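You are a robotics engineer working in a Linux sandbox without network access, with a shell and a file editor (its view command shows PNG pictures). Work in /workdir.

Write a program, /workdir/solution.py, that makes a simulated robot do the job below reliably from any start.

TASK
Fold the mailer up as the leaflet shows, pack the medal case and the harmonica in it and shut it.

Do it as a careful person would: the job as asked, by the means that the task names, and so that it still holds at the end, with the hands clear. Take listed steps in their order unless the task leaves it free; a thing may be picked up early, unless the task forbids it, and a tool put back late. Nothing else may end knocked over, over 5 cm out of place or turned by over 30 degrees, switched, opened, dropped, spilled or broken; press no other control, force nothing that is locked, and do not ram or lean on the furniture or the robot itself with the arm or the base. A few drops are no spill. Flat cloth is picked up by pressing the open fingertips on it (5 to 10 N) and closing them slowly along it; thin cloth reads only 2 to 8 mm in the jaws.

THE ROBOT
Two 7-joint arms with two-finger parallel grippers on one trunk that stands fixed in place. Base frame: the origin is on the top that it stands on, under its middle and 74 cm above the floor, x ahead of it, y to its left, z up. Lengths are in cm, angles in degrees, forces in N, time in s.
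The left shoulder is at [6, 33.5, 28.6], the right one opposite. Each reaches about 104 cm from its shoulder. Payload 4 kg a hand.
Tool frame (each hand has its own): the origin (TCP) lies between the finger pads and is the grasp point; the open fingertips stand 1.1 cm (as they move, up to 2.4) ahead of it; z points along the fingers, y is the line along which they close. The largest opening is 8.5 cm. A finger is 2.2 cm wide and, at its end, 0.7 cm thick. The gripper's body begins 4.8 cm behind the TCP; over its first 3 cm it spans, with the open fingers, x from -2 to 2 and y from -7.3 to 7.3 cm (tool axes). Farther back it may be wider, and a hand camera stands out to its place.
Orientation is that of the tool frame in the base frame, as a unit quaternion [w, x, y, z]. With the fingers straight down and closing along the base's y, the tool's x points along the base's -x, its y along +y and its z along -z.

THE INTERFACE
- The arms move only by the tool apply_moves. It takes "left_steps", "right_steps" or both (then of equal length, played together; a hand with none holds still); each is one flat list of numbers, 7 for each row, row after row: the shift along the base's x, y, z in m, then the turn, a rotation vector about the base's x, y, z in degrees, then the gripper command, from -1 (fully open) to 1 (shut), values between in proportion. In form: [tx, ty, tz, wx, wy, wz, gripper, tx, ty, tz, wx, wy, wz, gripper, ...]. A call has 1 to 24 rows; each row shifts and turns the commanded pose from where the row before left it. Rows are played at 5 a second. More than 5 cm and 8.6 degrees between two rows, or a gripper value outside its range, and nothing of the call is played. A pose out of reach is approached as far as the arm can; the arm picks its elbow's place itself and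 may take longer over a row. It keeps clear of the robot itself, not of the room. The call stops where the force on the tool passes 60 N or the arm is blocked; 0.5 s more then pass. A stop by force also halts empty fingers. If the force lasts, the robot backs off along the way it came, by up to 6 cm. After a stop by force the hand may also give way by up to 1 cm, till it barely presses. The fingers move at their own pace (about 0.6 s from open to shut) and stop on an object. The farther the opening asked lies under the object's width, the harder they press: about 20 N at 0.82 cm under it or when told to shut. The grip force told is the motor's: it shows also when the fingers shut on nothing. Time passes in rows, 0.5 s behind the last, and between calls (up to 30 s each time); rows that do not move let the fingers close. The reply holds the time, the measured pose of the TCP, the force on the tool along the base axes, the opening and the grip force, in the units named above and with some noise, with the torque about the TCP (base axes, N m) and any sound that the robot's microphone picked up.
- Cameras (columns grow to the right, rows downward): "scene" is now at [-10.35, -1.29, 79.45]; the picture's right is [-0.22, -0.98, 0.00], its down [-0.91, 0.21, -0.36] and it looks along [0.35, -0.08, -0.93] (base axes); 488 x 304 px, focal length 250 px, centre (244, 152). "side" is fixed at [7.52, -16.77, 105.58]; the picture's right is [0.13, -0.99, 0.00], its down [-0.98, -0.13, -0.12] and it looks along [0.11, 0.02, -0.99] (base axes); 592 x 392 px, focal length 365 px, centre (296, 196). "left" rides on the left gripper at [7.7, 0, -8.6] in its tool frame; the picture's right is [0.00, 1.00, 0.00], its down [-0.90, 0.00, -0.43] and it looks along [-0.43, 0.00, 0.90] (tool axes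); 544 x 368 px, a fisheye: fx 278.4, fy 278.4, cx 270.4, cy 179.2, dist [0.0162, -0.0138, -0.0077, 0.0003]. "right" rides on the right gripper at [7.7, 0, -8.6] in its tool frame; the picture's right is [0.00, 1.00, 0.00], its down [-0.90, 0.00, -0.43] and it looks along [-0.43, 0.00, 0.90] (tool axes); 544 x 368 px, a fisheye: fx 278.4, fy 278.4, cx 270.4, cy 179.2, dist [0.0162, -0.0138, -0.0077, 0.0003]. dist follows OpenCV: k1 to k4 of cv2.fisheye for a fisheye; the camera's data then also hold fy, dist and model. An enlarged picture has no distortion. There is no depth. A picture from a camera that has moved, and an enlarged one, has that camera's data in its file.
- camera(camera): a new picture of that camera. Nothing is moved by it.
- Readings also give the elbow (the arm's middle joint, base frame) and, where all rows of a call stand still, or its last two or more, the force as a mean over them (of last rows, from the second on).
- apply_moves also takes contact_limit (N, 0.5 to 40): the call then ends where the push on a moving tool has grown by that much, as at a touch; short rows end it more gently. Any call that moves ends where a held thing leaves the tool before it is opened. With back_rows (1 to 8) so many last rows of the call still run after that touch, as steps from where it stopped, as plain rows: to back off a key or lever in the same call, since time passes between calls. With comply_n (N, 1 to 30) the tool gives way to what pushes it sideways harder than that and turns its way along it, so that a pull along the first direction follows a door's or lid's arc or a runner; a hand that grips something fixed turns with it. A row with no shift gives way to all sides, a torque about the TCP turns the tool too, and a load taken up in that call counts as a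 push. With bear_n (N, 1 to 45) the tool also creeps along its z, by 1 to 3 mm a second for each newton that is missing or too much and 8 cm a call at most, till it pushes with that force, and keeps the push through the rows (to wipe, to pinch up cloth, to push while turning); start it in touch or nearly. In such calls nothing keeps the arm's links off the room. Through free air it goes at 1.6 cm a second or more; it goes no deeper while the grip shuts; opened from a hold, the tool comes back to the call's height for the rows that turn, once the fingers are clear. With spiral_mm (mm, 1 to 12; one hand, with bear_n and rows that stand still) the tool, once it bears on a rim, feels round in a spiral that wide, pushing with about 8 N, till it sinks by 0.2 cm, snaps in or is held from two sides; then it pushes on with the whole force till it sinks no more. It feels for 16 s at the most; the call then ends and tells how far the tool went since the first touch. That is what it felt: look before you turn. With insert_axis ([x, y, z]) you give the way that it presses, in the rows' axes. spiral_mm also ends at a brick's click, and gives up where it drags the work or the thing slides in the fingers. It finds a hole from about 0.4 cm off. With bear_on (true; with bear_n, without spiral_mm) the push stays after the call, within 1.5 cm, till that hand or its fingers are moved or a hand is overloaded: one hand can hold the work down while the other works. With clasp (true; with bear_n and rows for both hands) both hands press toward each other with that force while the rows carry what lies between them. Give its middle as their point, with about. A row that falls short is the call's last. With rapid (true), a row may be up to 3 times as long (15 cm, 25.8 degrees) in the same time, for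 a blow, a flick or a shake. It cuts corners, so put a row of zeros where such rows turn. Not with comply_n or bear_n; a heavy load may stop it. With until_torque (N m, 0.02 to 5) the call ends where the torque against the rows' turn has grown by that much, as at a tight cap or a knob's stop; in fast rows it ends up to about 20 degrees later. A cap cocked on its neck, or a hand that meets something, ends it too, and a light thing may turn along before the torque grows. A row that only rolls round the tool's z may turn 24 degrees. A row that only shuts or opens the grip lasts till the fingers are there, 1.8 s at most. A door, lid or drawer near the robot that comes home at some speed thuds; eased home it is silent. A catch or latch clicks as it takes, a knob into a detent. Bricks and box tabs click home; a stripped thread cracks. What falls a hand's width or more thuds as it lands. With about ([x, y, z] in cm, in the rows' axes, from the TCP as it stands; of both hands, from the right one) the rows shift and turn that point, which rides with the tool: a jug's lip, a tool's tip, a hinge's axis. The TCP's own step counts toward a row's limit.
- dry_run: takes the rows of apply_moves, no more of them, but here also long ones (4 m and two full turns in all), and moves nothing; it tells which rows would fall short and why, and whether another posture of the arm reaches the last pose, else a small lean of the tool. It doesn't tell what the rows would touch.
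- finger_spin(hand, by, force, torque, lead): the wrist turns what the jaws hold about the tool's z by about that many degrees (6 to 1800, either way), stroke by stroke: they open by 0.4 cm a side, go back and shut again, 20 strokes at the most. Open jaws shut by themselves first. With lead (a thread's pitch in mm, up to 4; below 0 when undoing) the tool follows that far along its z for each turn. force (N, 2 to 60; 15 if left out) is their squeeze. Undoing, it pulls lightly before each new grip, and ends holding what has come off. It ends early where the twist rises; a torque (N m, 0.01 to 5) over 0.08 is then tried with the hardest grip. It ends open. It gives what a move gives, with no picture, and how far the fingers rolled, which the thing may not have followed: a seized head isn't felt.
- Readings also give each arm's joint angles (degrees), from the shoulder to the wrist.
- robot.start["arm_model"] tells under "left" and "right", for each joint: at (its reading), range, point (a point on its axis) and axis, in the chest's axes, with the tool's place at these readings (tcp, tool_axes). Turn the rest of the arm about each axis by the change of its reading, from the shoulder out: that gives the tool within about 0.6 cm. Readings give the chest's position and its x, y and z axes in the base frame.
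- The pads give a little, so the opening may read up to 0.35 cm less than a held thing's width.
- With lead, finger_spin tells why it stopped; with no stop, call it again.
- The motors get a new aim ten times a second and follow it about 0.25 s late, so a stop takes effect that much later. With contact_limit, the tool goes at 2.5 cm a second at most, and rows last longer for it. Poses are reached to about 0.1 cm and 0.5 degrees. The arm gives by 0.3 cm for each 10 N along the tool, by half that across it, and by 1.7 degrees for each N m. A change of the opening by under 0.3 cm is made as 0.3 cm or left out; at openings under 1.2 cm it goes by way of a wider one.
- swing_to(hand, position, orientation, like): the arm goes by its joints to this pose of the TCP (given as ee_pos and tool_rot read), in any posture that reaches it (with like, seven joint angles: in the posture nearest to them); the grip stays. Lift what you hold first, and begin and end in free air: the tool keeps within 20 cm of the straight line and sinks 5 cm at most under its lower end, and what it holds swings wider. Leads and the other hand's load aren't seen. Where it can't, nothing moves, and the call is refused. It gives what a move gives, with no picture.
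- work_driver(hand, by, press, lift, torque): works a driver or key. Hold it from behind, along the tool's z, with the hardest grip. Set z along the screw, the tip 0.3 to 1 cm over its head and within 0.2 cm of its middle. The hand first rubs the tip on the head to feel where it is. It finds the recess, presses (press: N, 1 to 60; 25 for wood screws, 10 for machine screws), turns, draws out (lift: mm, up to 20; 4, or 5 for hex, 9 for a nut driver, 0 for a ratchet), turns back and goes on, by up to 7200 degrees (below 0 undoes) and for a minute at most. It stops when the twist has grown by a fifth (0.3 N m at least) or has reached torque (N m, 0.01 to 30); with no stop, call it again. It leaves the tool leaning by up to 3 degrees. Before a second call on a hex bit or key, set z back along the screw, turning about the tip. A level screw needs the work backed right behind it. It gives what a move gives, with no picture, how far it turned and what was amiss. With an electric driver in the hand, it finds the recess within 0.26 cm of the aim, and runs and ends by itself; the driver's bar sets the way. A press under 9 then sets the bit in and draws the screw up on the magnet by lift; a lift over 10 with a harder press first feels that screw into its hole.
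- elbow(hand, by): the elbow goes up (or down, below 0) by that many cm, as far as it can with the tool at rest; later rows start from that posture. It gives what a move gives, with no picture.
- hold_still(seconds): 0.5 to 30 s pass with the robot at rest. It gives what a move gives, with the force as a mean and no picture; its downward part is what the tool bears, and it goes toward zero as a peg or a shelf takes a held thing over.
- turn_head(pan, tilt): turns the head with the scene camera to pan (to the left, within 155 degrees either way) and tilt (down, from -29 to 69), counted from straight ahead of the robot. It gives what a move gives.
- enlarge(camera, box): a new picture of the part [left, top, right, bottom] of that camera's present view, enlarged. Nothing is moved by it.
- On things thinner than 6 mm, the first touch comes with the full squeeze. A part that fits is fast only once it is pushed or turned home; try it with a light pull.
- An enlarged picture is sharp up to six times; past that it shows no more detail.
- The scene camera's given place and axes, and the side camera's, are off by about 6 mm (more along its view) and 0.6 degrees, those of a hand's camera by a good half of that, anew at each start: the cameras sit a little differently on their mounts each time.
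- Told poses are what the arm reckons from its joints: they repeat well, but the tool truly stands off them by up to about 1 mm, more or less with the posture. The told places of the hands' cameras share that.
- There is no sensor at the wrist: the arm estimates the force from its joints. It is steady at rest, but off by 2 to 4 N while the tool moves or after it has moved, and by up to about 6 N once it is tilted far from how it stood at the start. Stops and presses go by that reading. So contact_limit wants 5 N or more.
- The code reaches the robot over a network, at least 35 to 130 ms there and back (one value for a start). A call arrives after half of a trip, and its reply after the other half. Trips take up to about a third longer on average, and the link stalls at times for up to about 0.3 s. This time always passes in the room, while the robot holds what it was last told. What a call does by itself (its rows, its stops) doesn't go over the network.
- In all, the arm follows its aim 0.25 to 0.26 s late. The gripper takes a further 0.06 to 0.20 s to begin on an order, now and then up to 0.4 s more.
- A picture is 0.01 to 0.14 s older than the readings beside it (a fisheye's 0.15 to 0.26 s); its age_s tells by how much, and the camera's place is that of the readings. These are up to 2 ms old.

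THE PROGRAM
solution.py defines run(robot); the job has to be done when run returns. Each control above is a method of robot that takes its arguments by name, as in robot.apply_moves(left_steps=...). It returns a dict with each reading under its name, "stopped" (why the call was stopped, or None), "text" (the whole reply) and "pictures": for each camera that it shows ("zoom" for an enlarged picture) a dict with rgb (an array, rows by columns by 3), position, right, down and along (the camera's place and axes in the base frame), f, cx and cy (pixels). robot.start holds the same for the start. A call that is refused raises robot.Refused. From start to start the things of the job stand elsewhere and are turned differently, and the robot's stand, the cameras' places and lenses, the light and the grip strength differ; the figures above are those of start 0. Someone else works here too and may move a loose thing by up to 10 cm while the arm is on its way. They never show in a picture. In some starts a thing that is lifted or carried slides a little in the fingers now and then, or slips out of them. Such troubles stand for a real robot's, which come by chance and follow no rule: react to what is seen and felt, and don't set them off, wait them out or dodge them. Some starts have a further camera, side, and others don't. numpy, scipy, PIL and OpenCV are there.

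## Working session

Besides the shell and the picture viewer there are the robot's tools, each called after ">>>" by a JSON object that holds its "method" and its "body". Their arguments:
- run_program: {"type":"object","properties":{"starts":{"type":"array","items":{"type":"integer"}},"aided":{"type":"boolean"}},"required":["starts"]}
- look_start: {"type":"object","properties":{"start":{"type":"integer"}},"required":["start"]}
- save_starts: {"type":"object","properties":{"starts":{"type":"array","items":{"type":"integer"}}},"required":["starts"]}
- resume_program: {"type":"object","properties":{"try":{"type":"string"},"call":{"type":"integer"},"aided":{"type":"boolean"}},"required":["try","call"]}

Start 0 reads:
t: 0.0
left_ee_pos: [43.82, 13.88, 27.68]
left_tool_rot: [0.0, 0.001, 1.0, 0.0]
left_wrist_force: [0.0, 0.0, 0.0]
left_ft_torque: [0.0, 0.0, 0.0]
left_finger_gap: 8.51
left_gripper_force: 0.0
left_joint angles: [3.9, 20.5, -31.8, 90.5, 11.2, 72.2, 142.6]
left_elbow: [20.39, 32.69, 68.11]
right_ee_pos: [44.92, -30.56, 32.19]
right_tool_rot: [0.0, 0.0, 1.0, 0.001]
right_wrist_force: [0.0, 0.0, 0.0]
right_ft_torque: [0.0, 0.0, 0.0]
right_finger_gap: 8.51
right_gripper_force: 0.1
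right_joint angles: [-47.5, 35.3, -87.5, 89.4, 35.2, 89.0, 139.9]
right_elbow: [21.3, -51.3, 63.29]
chest position: [0.01, 0.01, 28.58]
chest axes: [[1.0, 0.0004, 0.0], [-0.0004, 1.0, 0.0], [0.0, 0.0, 1.0]]
head pan, tilt: [-12.8, 68.8]
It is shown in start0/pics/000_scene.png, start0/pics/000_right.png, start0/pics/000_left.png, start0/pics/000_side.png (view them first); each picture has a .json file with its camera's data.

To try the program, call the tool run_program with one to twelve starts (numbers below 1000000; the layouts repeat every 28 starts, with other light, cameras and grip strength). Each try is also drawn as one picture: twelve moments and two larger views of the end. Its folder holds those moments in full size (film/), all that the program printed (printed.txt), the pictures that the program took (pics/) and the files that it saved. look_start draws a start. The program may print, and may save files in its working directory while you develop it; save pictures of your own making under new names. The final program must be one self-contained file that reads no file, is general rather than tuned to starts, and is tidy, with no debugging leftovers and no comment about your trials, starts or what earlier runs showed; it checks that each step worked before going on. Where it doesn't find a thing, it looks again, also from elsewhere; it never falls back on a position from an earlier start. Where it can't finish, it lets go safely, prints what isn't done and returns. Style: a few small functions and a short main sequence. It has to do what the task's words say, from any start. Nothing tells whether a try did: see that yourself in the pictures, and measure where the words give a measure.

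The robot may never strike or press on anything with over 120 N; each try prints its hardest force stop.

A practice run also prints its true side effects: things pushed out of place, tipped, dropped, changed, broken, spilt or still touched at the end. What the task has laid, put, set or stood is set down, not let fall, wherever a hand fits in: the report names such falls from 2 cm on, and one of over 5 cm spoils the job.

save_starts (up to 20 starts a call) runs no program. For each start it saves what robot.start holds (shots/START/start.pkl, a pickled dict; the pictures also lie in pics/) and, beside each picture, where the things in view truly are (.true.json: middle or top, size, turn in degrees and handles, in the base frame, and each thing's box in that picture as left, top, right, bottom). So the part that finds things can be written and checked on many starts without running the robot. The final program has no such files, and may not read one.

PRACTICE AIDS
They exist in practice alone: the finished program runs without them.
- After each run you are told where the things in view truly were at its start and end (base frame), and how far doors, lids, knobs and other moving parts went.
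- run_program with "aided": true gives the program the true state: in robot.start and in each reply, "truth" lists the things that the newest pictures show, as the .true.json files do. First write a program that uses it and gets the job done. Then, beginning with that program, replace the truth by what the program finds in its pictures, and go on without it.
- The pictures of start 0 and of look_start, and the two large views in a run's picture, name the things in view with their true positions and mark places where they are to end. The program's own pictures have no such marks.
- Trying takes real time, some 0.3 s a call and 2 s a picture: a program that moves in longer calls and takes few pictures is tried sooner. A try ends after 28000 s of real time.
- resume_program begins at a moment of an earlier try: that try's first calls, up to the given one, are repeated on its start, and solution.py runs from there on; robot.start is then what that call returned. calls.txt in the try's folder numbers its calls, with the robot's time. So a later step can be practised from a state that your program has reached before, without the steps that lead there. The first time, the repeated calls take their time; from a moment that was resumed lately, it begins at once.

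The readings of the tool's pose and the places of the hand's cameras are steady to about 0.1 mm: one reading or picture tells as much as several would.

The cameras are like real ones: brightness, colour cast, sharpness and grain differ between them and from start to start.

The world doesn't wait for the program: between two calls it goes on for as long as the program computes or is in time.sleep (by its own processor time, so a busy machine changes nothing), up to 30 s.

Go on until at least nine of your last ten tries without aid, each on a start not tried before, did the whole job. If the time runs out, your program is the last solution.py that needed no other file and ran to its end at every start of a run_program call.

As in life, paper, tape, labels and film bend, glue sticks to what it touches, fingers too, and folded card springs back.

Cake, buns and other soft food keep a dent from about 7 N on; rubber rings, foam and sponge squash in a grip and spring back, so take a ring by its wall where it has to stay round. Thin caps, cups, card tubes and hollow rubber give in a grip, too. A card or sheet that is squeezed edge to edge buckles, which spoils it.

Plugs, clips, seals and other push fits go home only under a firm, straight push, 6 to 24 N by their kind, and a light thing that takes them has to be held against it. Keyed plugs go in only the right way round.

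```bash
cd /workdir; ls -laR . | head -50; cat start0/pics/*.json; nproc; free -g; python3 -V
```

```text
.:
total 16
drwxr-xr-x  4 agent agent 4096 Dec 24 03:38 .
drwxr-xr-x 22 root  root  4096 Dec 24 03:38 ..
drwxr-xr-x  2 agent agent 4096 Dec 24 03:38 pics
drwxr-xr-x  3 agent agent 4096 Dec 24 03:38 start0

./pics:
total 8
drwxr-xr-x 2 agent agent 4096 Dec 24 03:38 .
drwxr-xr-x 4 agent agent 4096 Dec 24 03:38 ..

./start0:
total 12
drwxr-xr-x 3 agent agent 4096 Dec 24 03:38 .
drwxr-xr-x 4 agent agent 4096 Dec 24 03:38 ..
drwxr-xr-x 2 agent agent 4096 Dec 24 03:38 pics

./start0/pics:
total 1212
drwxr-xr-x 2 agent agent   4096 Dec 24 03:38 .
drwxr-xr-x 3 agent agent   4096 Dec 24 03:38 ..
-rw-r--r-- 1 agent agent    269 Jan  1  1970 000_left.json
-rw-r--r-- 1 agent agent 275726 Jan  1  1970 000_left.png
-rw-r--r-- 1 agent agent    269 Jan  1  1970 000_right.json
-rw-r--r-- 1 agent agent 267730 Jan  1  1970 000_right.png
-rw-r--r-- 1 agent agent    196 Jan  1  1970 000_scene.json
-rw-r--r-- 1 agent agent 272359 Jan  1  1970 000_scene.png
-rw-r--r-- 1 agent agent    195 Jan  1  1970 000_side.json
-rw-r--r-- 1 agent agent 389837 Jan  1  1970 000_side.png
{"position": [36.2, 13.79, 36.26], "right": [0.0001, 1.0, -0.0015], "down": [0.9022, 0.0005, 0.4312], "along": [0.4312, -0.0014, -0.9022], "f": 278.4, "cx": 270.4, "cy": 179.2, "fy": 278.4, "dist": [0.0162, -0.0138, -0.0077, 0.0003], "model": "fisheye", "age_s": 0.249}{"position": [37.19, -30.4, 40.78], "right": [-0.0022, 1.0, 0.0007], "down": [0.9025, 0.0017, 0.4306], "along": [0.4306, 0.0016, -0.9025], "f": 278.4, "cx": 270.4, "cy": 179.2, "fy": 278.4, "dist": [0.0162, -0.0138, -0.0077, 0.0003], "model": "fisheye", "age_s": 0.224}{"position": [-10.35, -1.29, 79.45], "right": [-0.2219, -0.9751, 0.0], "down": [-0.9088, 0.2068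, -0.3624], "along": [0.3533, -0.0804, -0.932], "f": 250.3, "cx": 244.0, "cy": 152.0, "age_s": 0.023}{"position": [7.52, -16.77, 105.58], "right": [0.1319, -0.9913, 0.0], "down": [-0.9846, -0.131, -0.1156], "along": [0.1146, 0.0152, -0.9933], "f": 364.9, "cx": 296.0, "cy": 196.0, "age_s": 0.072}2
               total        used        free      shared  buff/cache   available
Mem:               3           0           3           0           0           3
Swap:              0           0           0
Python 3.13.15
```

View /workdir/start0/pics/000_scene.png

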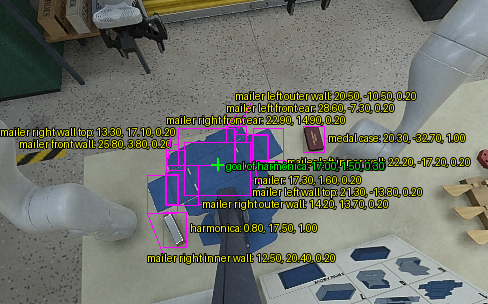

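View /workdir/start0/pics/000_right.png

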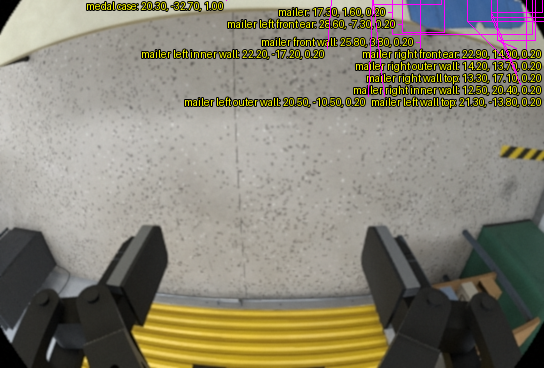

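View /workdir/start0/pics/000_left.png

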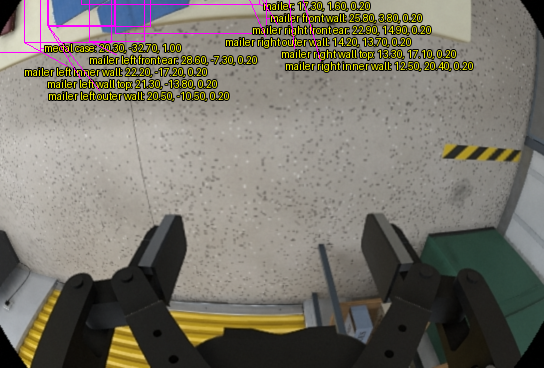

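View /workdir/start0/pics/000_side.png

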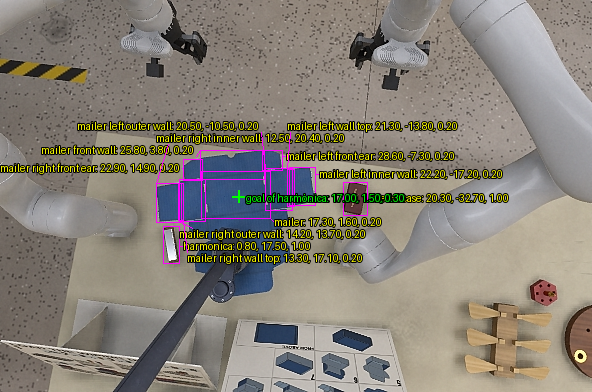

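>>> {"method": "save_starts", "body": {"starts": [0,1,2,3,4,5,6,7,8,9,10,11,12,13]}}

```text
shots/0: start.pkl, pics/000_scene.true.json, pics/000_right.true.json, pics/000_left.true.json, pics/000_side.true.json
shots/1: start.pkl, pics/000_scene.true.json, pics/000_right.true.json, pics/000_left.true.json, pics/000_side.true.json
shots/2: start.pkl, pics/000_scene.true.json, pics/000_right.true.json, pics/000_left.true.json, pics/000_side.true.json
shots/3: start.pkl, pics/000_scene.true.json, pics/000_right.true.json, pics/000_left.true.json, pics/000_side.true.json
shots/4: start.pkl, pics/000_scene.true.json, pics/000_right.true.json, pics/000_left.true.json, pics/000_side.true.json
shots/5: start.pkl, pics/000_scene.true.json, pics/000_right.true.json, pics/000_left.true.json, pics/000_side.true.json
shots/6: start.pkl, pics/000_scene.true.json, pics/000_right.true.json, pics/000_left.true.json, pics/000_side.true.json
shots/7: start.pkl, pics/000_scene.true.json, pics/000_right.true.json, pics/000_left.true.json, pics/000_side.true.json
shots/8: start.pkl, pics/000_scene.true.json, pics/000_right.true.json, pics/000_left.true.json, pics/000_side.true.json
shots/9: start.pkl, pics/000_scene.true.json, pics/000_right.true.json, pics/000_left.true.json, pics/000_side.true.json
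shots/10: start.pkl, pics/000_scene.true.json, pics/000_right.true.json, pics/000_left.true.json, pics/000_side.true.json
shots/11: start.pkl, pics/000_scene.true.json, pics/000_right.true.json, pics/000_left.true.json, pics/000_side.true.json
shots/12: start.pkl, pics/000_scene.true.json, pics/000_right.true.json, pics/000_left.true.json, pics/000_side.true.json
shots/13: start.pkl, pics/000_scene.true.json, pics/000_right.true.json, pics/000_left.true.json, pics/000_side.true.json
```

```bash
cd /workdir; ls shots/0 shots/0/pics; cat shots/0/pics/000_side.true.json; python3 -c "
import pickle,pprint
s=pickle.load(open('shots/0/start.pkl','rb'))
for k,v in s.items():
    if k=='pictures':
        for c,p in v.items(): print(c,{a:(b if a!='rgb' else b.shape) for a,b in p.items()})
    else: print(k, pprint.pformat(v,width=200))
"; pip list 2>/dev/null
```

```text
shots/0:
pics
start.pkl

shots/0/pics:
000_left.json
000_left.png
000_left.true.json
000_right.json
000_right.png
000_right.true.json
000_scene.json
000_scene.png
000_scene.true.json
000_side.json
000_side.png
000_side.true.json
{"time_s": 0.0, "things": [{"name": "mailer", "centre": [17.3, 1.6, 0.2], "size": [18.6, 11.3, 0.3], "yaw": 104.0, "tilt": 0, "foot_top_z": [0.0, 0.3], "box": [201, 171, 270, 218]}, {"name": "medal case", "centre": [20.3, -32.7, 1.0], "size": [8.8, 5.2, 1.9], "yaw": -5.0, "tilt": 0, "foot_top_z": [0.0, 1.9], "box": [343, 182, 367, 215]}, {"name": "mailer inside", "top": [17.0, 1.5, 0.3], "size": [14.2, 8.6], "yaw": 104.0}, {"name": "harmonica", "centre": [0.8, 17.5, 1.0], "size": [10.2, 2.7, 1.9], "yaw": 19.0, "tilt": 0, "foot_top_z": [0.0, 1.9], "box": [163, 226, 179, 263]}, {"name": "mailer front wall", "centre": [25.8, 3.8, 0.2], "moves": "turns", "axis": [0.25, -0.97, 0.0], "pivot":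 [22.8, 3.0, 0.2], "now": 0.0, "shut_open": [90.0, 0.0], "box": [200, 150, 264, 179]}, {"name": "mailer right front ear", "centre": [22.9, 14.9, 0.2], "handles": [[22.0, 16.7, 0.2]], "moves": "turns", "axis": [0.97, 0.25, 0.0], "pivot": [23.7, 12.6, 0.2], "now": -0.0, "shut_open": [90.0, 0.0], "box": [183, 159, 202, 180]}, {"name": "mailer left front ear", "centre": [28.6, -7.3, 0.2], "handles": [[28.7, -9.3, 0.2]], "moves": "turns", "axis": [-0.97, -0.25, 0.0], "pivot": [28.2, -4.9, 0.2], "now": -0.0, "shut_open": [90.0, 0.0], "box": [262, 150, 282, 170]}, {"name": "mailer right outer wall", "centre": [14.2, 13.7, 0.2], "moves": "turns", "axis": [0.97, 0.25, 0.0], "pivot": [15.0, 10.7, 0.2], "now": -0.0, "shut_open": [90.0, 0.0], "box": [179, 179, 205, 221]}, {"name": "mailer right wall top", "centre": [13.3, 17.1, 0.2], "moves": "turns", "axis": [0.97, 0.25, 0.0], "pivot": [13.4, 16.8, 0.2], "now": 0.0, "shut_open": [90.0, 0.0], "box": [178, 183, 183, 220]}, {"name": "mailer left inner wall", "centre": [22.2, -17.2, 0.2], "handles": [[22.8, -19.4, 0.2]], "moves": "turns", "axis": [-0.97, -0.25, 0.0], "pivot": [21.4, -14.2, 0.2], "now": 0.0, "shut_open": [90.0, 0.0], "box": [289, 167, 315, 205]}, {"name": "mailer right inner wall", "centre": [12.5, 20.4, 0.2], "handles": [[11.9, 22.7, 0.2]], "moves": "turns", "axis": [0.97, 0.25, 0.0], "pivot": [13.3, 17.4, 0.2], "now": 0.0, "shut_open": [90.0, 0.0], "box": [156, 183, 181, 222]}, {"name": "mailer left wall top", "centre": [21.3, -13.8, 0.2], "moves": "turns", "axis": [-0.97, -0.25, 0.0], "pivot": [21.2, -13.5, 0.2], "now": 0.0, "shut_open": [90.0, 0.0], "box": [287, 169, 294, 206]}, {"name": "mailer left outer wall", "centre": [20.5, -10.5, 0.2], "moves": "turns", "axis": [-0.97, -0.25, 0.0], "pivot": [19.7, -7.4, 0.2],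 "now": -0.0, "shut_open": [90.0, 0.0], "box": [265, 168, 292, 210]}]}stopped None
text ('t: 0.0\n'
 'left_ee_pos: [43.82, 13.88, 27.68]\n'
 'left_tool_rot: [0.0, 0.001, 1.0, 0.0]\n'
 'left_wrist_force: [0.0, 0.0, 0.0]\n'
 'left_ft_torque: [0.0, 0.0, 0.0]\n'
 'left_finger_gap: 8.51\n'
 'left_gripper_force: 0.0\n'
 'left_joint angles: [3.9, 20.5, -31.8, 90.5, 11.2, 72.2, 142.6]\n'
 'left_elbow: [20.39, 32.69, 68.11]\n'
 'right_ee_pos: [44.92, -30.56, 32.19]\n'
 'right_tool_rot: [0.0, 0.0, 1.0, 0.001]\n'
 'right_wrist_force: [0.0, 0.0, 0.0]\n'
 'right_ft_torque: [0.0, 0.0, 0.0]\n'
 'right_finger_gap: 8.51\n'
 'right_gripper_force: 0.1\n'
 'right_joint angles: [-47.5, 35.3, -87.5, 89.4, 35.2, 89.0, 139.9]\n'
 'right_elbow: [21.3, -51.3, 63.29]\n'
 'chest position: [0.01, 0.01, 28.58]\n'
 'chest axes: [[1.0, 0.0004, 0.0], [-0.0004, 1.0, 0.0], [0.0, 0.0, 1.0]]\n'
 'head pan, tilt: [-12.8, 68.8]')
t 0.0
left_ee_pos [43.82, 13.88, 27.68]
left_tool_rot [0.0, 0.001, 1.0, 0.0]
left_wrist_force [0.0, 0.0, 0.0]
left_ft_torque [0.0, 0.0, 0.0]
left_finger_gap 8.51
left_gripper_force 0.0
left_joint angles [3.9, 20.5, -31.8, 90.5, 11.2, 72.2, 142.6]
left_elbow [20.39, 32.69, 68.11]
right_ee_pos [44.92, -30.56, 32.19]
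right_tool_rot [0.0, 0.0, 1.0, 0.001]
right_wrist_force [0.0, 0.0, 0.0]
right_ft_torque [0.0, 0.0, 0.0]
right_finger_gap 8.51
right_gripper_force 0.1
right_joint angles [-47.5, 35.3, -87.5, 89.4, 35.2, 89.0, 139.9]
right_elbow [21.3, -51.3, 63.29]
chest position [0.01, 0.01, 28.58]
chest axes [[1.0, 0.0004, 0.0], [-0.0004, 1.0, 0.0], [0.0, 0.0, 1.0]]
head pan, tilt [-12.8, 68.8]
scene {'position': array([-10.35,  -1.29,  79.45]), 'right': array([-0.2219, -0.9751,  0.    ]), 'down': array([-0.9088,  0.2068, -0.3624]), 'along': array([ 0.3533, -0.0804, -0.932 ]), 'f': 250.3, 'cx': 244.0, 'cy': 152.0, 'age_s': 0.023, 'rgb': (304, 488, 3)}
right {'position': array([ 37.19, -30.4 ,  40.78]), 'right': array([-2.2e-03,  1.0e+00,  7.0e-04]), 'down': array([0.9025, 0.0017, 0.4306]), 'along': array([ 0.4306,  0.0016, -0.9025]), 'f': 278.4, 'cx': 270.4, 'cy': 179.2, 'fy': 278.4, 'dist': array([ 0.0162, -0.0138, -0.0077,  0.0003]), 'model': 'fisheye', 'age_s': 0.224, 'rgb': (368, 544, 3)}
left {'position': array([36.2 , 13.79, 36.26]), 'right': array([ 1.0e-04,  1.0e+00, -1.5e-03]), 'down': array([9.022e-01, 5.000e-04, 4.312e-01]), 'along': array([ 0.4312, -0.0014, -0.9022]), 'f': 278.4, 'cx': 270.4, 'cy': 179.2, 'fy': 278.4, 'dist': array([ 0.0162, -0.0138, -0.0077,  0.0003]), 'model': 'fisheye', 'age_s': 0.249, 'rgb': (368, 544, 3)}
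side {'position': array([  7.52, -16.77, 105.58]), 'right': array([ 0.1319, -0.9913,  0.    ]), 'down': array([-0.9846, -0.131 , -0.1156]), 'along': array([ 0.1146,  0.0152, -0.9933]), 'f': 364.9, 'cx': 296.0, 'cy': 196.0, 'age_s': 0.072, 'rgb': (392, 592, 3)}
arm_model {'left': {'at': [3.89, 20.49, -31.8, 90.46, 11.15, 72.19, 142.62],
          'axis': [[0.0, 0.0, -1.0], [0.0679, 0.9977, 0.0], [0.3493, -0.0238, 0.9367], [0.5502, 0.8144, -0.1845], [0.7557, -0.5796, -0.305], [0.6085, 0.7935, -0.0002], [0.0006, -0.0008, -1.0]],
          'point': [[6.0, 33.0, -12.83], [6.04, 33.54, 0.0], [13.43, 33.67, 19.71], [20.42, 32.65, 39.53], [35.82, 20.05, 33.29], [43.82, 13.9, 30.06], [43.82, 13.87, 13.32]],
          'range': [[-175.0, 175.0], [-126.0, 126.0], [-175.0, 175.0], [2.0, 145.0], [-175.0, 175.0], [-117.0, 117.0], [-175.0, 175.0]],
          'slides': [False, False, False, False, False, False, False],
          'tcp': [43.83, 13.86, -0.89],
          'tool_axes': [[-1.0, 0.0018, -0.0006], [0.0018, 1.0, -0.0008], [0.0006, -0.0008, -1.0]]},
 'right': {'at': [-47.46, 35.27, -87.46, 89.39, 35.17, 88.98, 139.91],
           'axis': [[0.0, 0.0, 1.0], [0.7368, 0.6761, 0.0], [-0.3904, 0.4254, -0.8164], [-0.5188, 0.6309, 0.5769], [-0.7646, -0.6443, 0.0169], [-0.6444, 0.7647, 0.0012], [0.0001, -0.0015, 1.0]],
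           'point': [[6.0, -33.0, -12.83], [5.6, -33.36, 0.0], [13.35, -42.75, 17.18], [21.23, -51.29, 34.72], [36.84, -37.46, 34.74], [44.93, -30.62, 34.56], [44.91, -30.59, 17.81]],
           'range': [[-175.0, 175.0], [-126.0, 126.0], [-175.0, 175.0], [2.0, 145.0], [-175.0, 175.0], [-117.0, 117.0], [-175.0, 175.0]],
           'slides': [False, False, False, False, False, False, False],
           'tcp': [44.91, -30.57, 3.61],
           'tool_axes': [[-1.0, -0.0004, 0.0001], [-0.0004, 1.0, 0.0015], [-0.0001, 0.0015, -1.0]]}}
```

>>> {"method": "save_starts", "body": {"starts": [14,15,16,17,18,19,20,21,22,23,24,25,26,27]}}

```text
shots/14: start.pkl, pics/000_scene.true.json, pics/000_right.true.json, pics/000_left.true.json, pics/000_side.true.json
shots/15: start.pkl, pics/000_scene.true.json, pics/000_right.true.json, pics/000_left.true.json, pics/000_side.true.json
shots/16: start.pkl, pics/000_scene.true.json, pics/000_right.true.json, pics/000_left.true.json, pics/000_side.true.json
shots/17: start.pkl, pics/000_scene.true.json, pics/000_right.true.json, pics/000_left.true.json, pics/000_side.true.json
shots/18: start.pkl, pics/000_scene.true.json, pics/000_right.true.json, pics/000_left.true.json, pics/000_side.true.json
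shots/19: start.pkl, pics/000_scene.true.json, pics/000_right.true.json, pics/000_left.true.json, pics/000_side.true.json
shots/20: start.pkl, pics/000_scene.true.json, pics/000_right.true.json, pics/000_left.true.json, pics/000_side.true.json
shots/21: start.pkl, pics/000_scene.true.json, pics/000_right.true.json, pics/000_left.true.json, pics/000_side.true.json
shots/22: start.pkl, pics/000_scene.true.json, pics/000_right.true.json, pics/000_left.true.json, pics/000_side.true.json
shots/23: start.pkl, pics/000_scene.true.json, pics/000_right.true.json, pics/000_left.true.json, pics/000_side.true.json
shots/24: start.pkl, pics/000_scene.true.json, pics/000_right.true.json, pics/000_left.true.json, pics/000_side.true.json
shots/25: start.pkl, pics/000_scene.true.json, pics/000_right.true.json, pics/000_left.true.json, pics/000_side.true.json
shots/26: start.pkl, pics/000_scene.true.json, pics/000_right.true.json, pics/000_left.true.json, pics/000_side.true.json
shots/27: start.pkl, pics/000_scene.true.json, pics/000_right.true.json, pics/000_left.true.json, pics/000_side.true.json
```

```bash
cd /workdir; mkdir -p v; python3 -c "
import pickle,cv2,numpy as np
ims=[]
for i in range(28):
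    s=pickle.load(open(f'shots/{i}/start.pkl','rb'))
    print(i,list(s['pictures']),s['left_ee_pos'],s['right_ee_pos'],s['head pan, tilt'],s['chest position'],s['pictures']['scene']['position'], s['pictures'].get('side',{}).get('position'))
    ims.append(s['pictures']['scene']['rgb'][:,:,::-1])
print(set(i.shape for i in ims))
for k in range(0,28,12):
    a=[cv2.resize(i,(488,304)) for i in ims[k:k+12]]
    while len(a)<12:a.append(np.zeros_like(a[0]))
    cv2.imwrite(f'v/sc{k}.png',np.vstack([np.hstack(a[j*3:j*3+3]) for j in range(4)]))
s=pickle.load(open(f'shots/0/start.pkl','rb'))
cv2.imwrite('v/side0.png',cv2.resize(s['pictures']['side']['rgb'][:,:,::-1],None,fx=2.5,fy=2.5,interpolation=cv2.INTER_CUBIC))
"
```

```text
0 ['scene', 'right', 'left', 'side'] [43.82, 13.88, 27.68] [44.92, -30.56, 32.19] [-12.8, 68.8] [0.01, 0.01, 28.58] [-10.35  -1.29  79.45] [  7.52 -16.77 105.58]
1 ['scene', 'right', 'left', 'side'] [44.52, 56.64, 31.55] [37.45, 3.43, 32.75] [26.5, 68.8] [-0.01, 0.01, 28.59] [-10.8    2.58  79.46] [ 39.7   24.87 111.37]
2 ['scene', 'right', 'left', 'side'] [45.25, -8.31, 32.41] [41.91, -46.6, 28.79] [-23.4, 68.0] [0.01, 0.01, 28.56] [-10.58  -2.34  79.53] [-14.35 -27.71 106.13]
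3 ['scene', 'right', 'left', 'side'] [53.86, -7.4, 28.7] [42.14, -62.31, 30.05] [5.6, 68.8] [-0.01, 0.01, 28.58] [-10.22   0.57  79.45] [ -7.81   9.79 109.29]
4 ['scene', 'right', 'left', 'side'] [44.49, 62.35, 29.63] [36.96, 6.76, 31.25] [20.2, 62.3] [-0.01, -0.01, 28.59] [-9.75  2.3  80.15] [ 13.42   3.06 115.05]
5 ['scene', 'right', 'left', 'side'] [45.1, 60.29, 26.49] [37.14, 6.22, 32.37] [47.3, 68.8] [-0.0, -0.01, 28.58] [-12.06   4.26  79.45] [ 30.29  17.09 107.88]
6 ['scene', 'right', 'left', 'side'] [48.84, 56.15, 23.51] [36.89, 7.38, 34.13] [28.4, 68.8] [0.01, 0.01, 28.56] [-10.9    2.76  79.45] [ 54.95  28.62 141.56]
7 ['scene', 'right', 'left', 'side'] [39.13, 49.0, 29.24] [37.34, 4.72, 23.64] [20.7, 68.4] [-0.0, 0.01, 28.59] [-10.53   2.07  79.49] [ 38.07  26.37 109.22]
8 ['scene', 'right', 'left', 'side'] [54.32, 1.33, 33.72] [43.8, -32.16, 28.44] [-14.2, 68.8] [-0.0, 0.0, 28.57] [-10.37  -1.43  79.45] [ 52.51 -11.62 107.27]
9 ['scene', 'right', 'left', 'side'] [43.25, 15.61, 25.38] [48.87, -23.78, 32.18] [7.5, 68.8] [0.0, 0.01, 28.59] [-10.25   0.76  79.45] [ 23.82 -13.66 108.74]
10 ['scene', 'right', 'left', 'side'] [42.73, 17.03, 25.18] [41.63, -19.65, 33.77] [-10.8, 71.5] [-0.01, -0.0, 28.58] [-10.68  -1.01  79.18] [ 4.0630e+01 -5.0000e-02  1.3953e+02]
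11 ['scene', 'right', 'left', 'side'] [37.23, -5.47, 24.5] [6.44, -80.2, 29.88] [-34.5, 68.8] [-0.0, 0.01, 28.59] [-11.22  -3.29  79.45] [  2.31 -60.48 115.33]
12 ['scene', 'right', 'left', 'side'] [45.03, 9.2, 29.77] [46.01, -28.86, 29.41] [-14.7, 67.2] [-0.01, 0.02, 28.59] [-10.14  -1.54  79.54] [ 35.96 -29.2  105.22]
13 ['scene', 'right', 'left', 'side'] [37.55, -2.73, 34.23] [47.17, -57.82, 23.24] [-26.1, 68.1] [0.0, 0.03, 28.57] [-10.69  -2.61  79.48] [  5.37 -16.26 117.43]
14 ['scene', 'right', 'left', 'side'] [54.17, -3.65, 31.75] [35.87, -53.23, 33.7] [-42.8, 64.0] [-0.01, -0.0, 28.58] [-11.28  -4.38  79.95] [ -5.49 -33.31 102.46]
15 ['scene', 'right', 'left', 'side'] [36.89, 7.2, 33.43] [45.34, -43.29, 27.66] [-8.9, 58.6] [0.02, -0.01, 28.58] [-8.95 -1.11 80.6 ] [ 36.95 -11.36 111.47]
16 ['scene', 'right', 'left', 'side'] [6.4, 80.14, 27.36] [37.56, 2.27, 29.04] [43.9, 67.3] [0.0, 0.01, 28.59] [-11.67   4.17  79.6 ] [ 44.12  11.71 115.62]
17 ['scene', 'right', 'left', 'side'] [47.44, 37.26, 30.33] [45.16, -8.76, 24.97] [1.8, 70.3] [0.01, -0.0, 28.58] [-10.42   0.17  79.3 ] [ 56.79  38.35 141.09]
18 ['scene', 'right', 'left', 'side'] [6.43, 80.1, 28.98] [37.55, 1.15, 32.41] [43.4, 63.2] [-0.01, 0.01, 28.59] [-11.23   4.5   80.06] [ 50.07  21.59 116.5 ]
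19 ['scene', 'right', 'left', 'side'] [43.56, 14.88, 29.48] [29.41, -73.95, 30.12] [3.7, 68.8] [-0.01, 0.0, 28.57] [-10.21   0.37  79.45] [ 53.88   9.5  120.56]
20 ['scene', 'right', 'left', 'side'] [40.47, 36.35, 32.42] [37.59, 0.52, 31.58] [27.5, 67.2] [0.01, -0.02, 28.58] [-10.66   2.78  79.61] [ 34.49   7.7  109.08]
21 ['scene', 'right', 'left', 'side'] [6.53, 80.1, 29.0] [37.48, 2.49, 32.42] [43.6, 68.8] [0.01, 0.01, 28.59] [-11.79   4.    79.45] [ 47.89  48.13 117.24]
22 ['scene', 'right', 'left', 'side'] [45.74, 59.81, 24.7] [37.59, 1.61, 25.54] [27.6, 64.9] [-0.01, -0.01, 28.58] [-10.39   2.93  79.86] [ 20.62  21.75 118.15]
23 ['scene', 'right', 'left', 'side'] [6.2, 67.62, 31.75] [37.17, 5.83, 33.88] [35.3, 59.6] [-0.0, 0.01, 28.6] [-10.29   4.04  80.47] [ 34.08  21.41 109.46]
24 ['scene', 'right', 'left', 'side'] [6.43, 80.15, 30.78] [45.12, 9.0, 23.2] [40.3, 59.6] [0.02, -0.01, 28.58] [-10.66   4.53  80.47] [ 48.64   6.33 112.55]
25 ['scene', 'right', 'left', 'side'] [46.65, 37.91, 26.33] [43.98, -13.52, 30.12] [12.2, 62.2] [-0.01, -0.0, 28.57] [-9.47  1.41 80.16] [ 36.61  -8.35 112.16]
26 ['scene', 'right', 'left', 'side'] [37.65, -0.15, 25.08] [8.87, -79.99, 25.47] [-20.7, 69.7] [0.0, 0.01, 28.57] [-10.69  -2.01  79.35] [ 21.94  -7.69 118.55]
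27 ['scene', 'right', 'left', 'side'] [42.61, 62.03, 30.8] [37.44, 3.88, 24.6] [14.5, 68.8] [0.0, -0.0, 28.59] [-10.38   1.44  79.45] [ 50.19  30.02 114.82]
{(304, 488, 3)}
```

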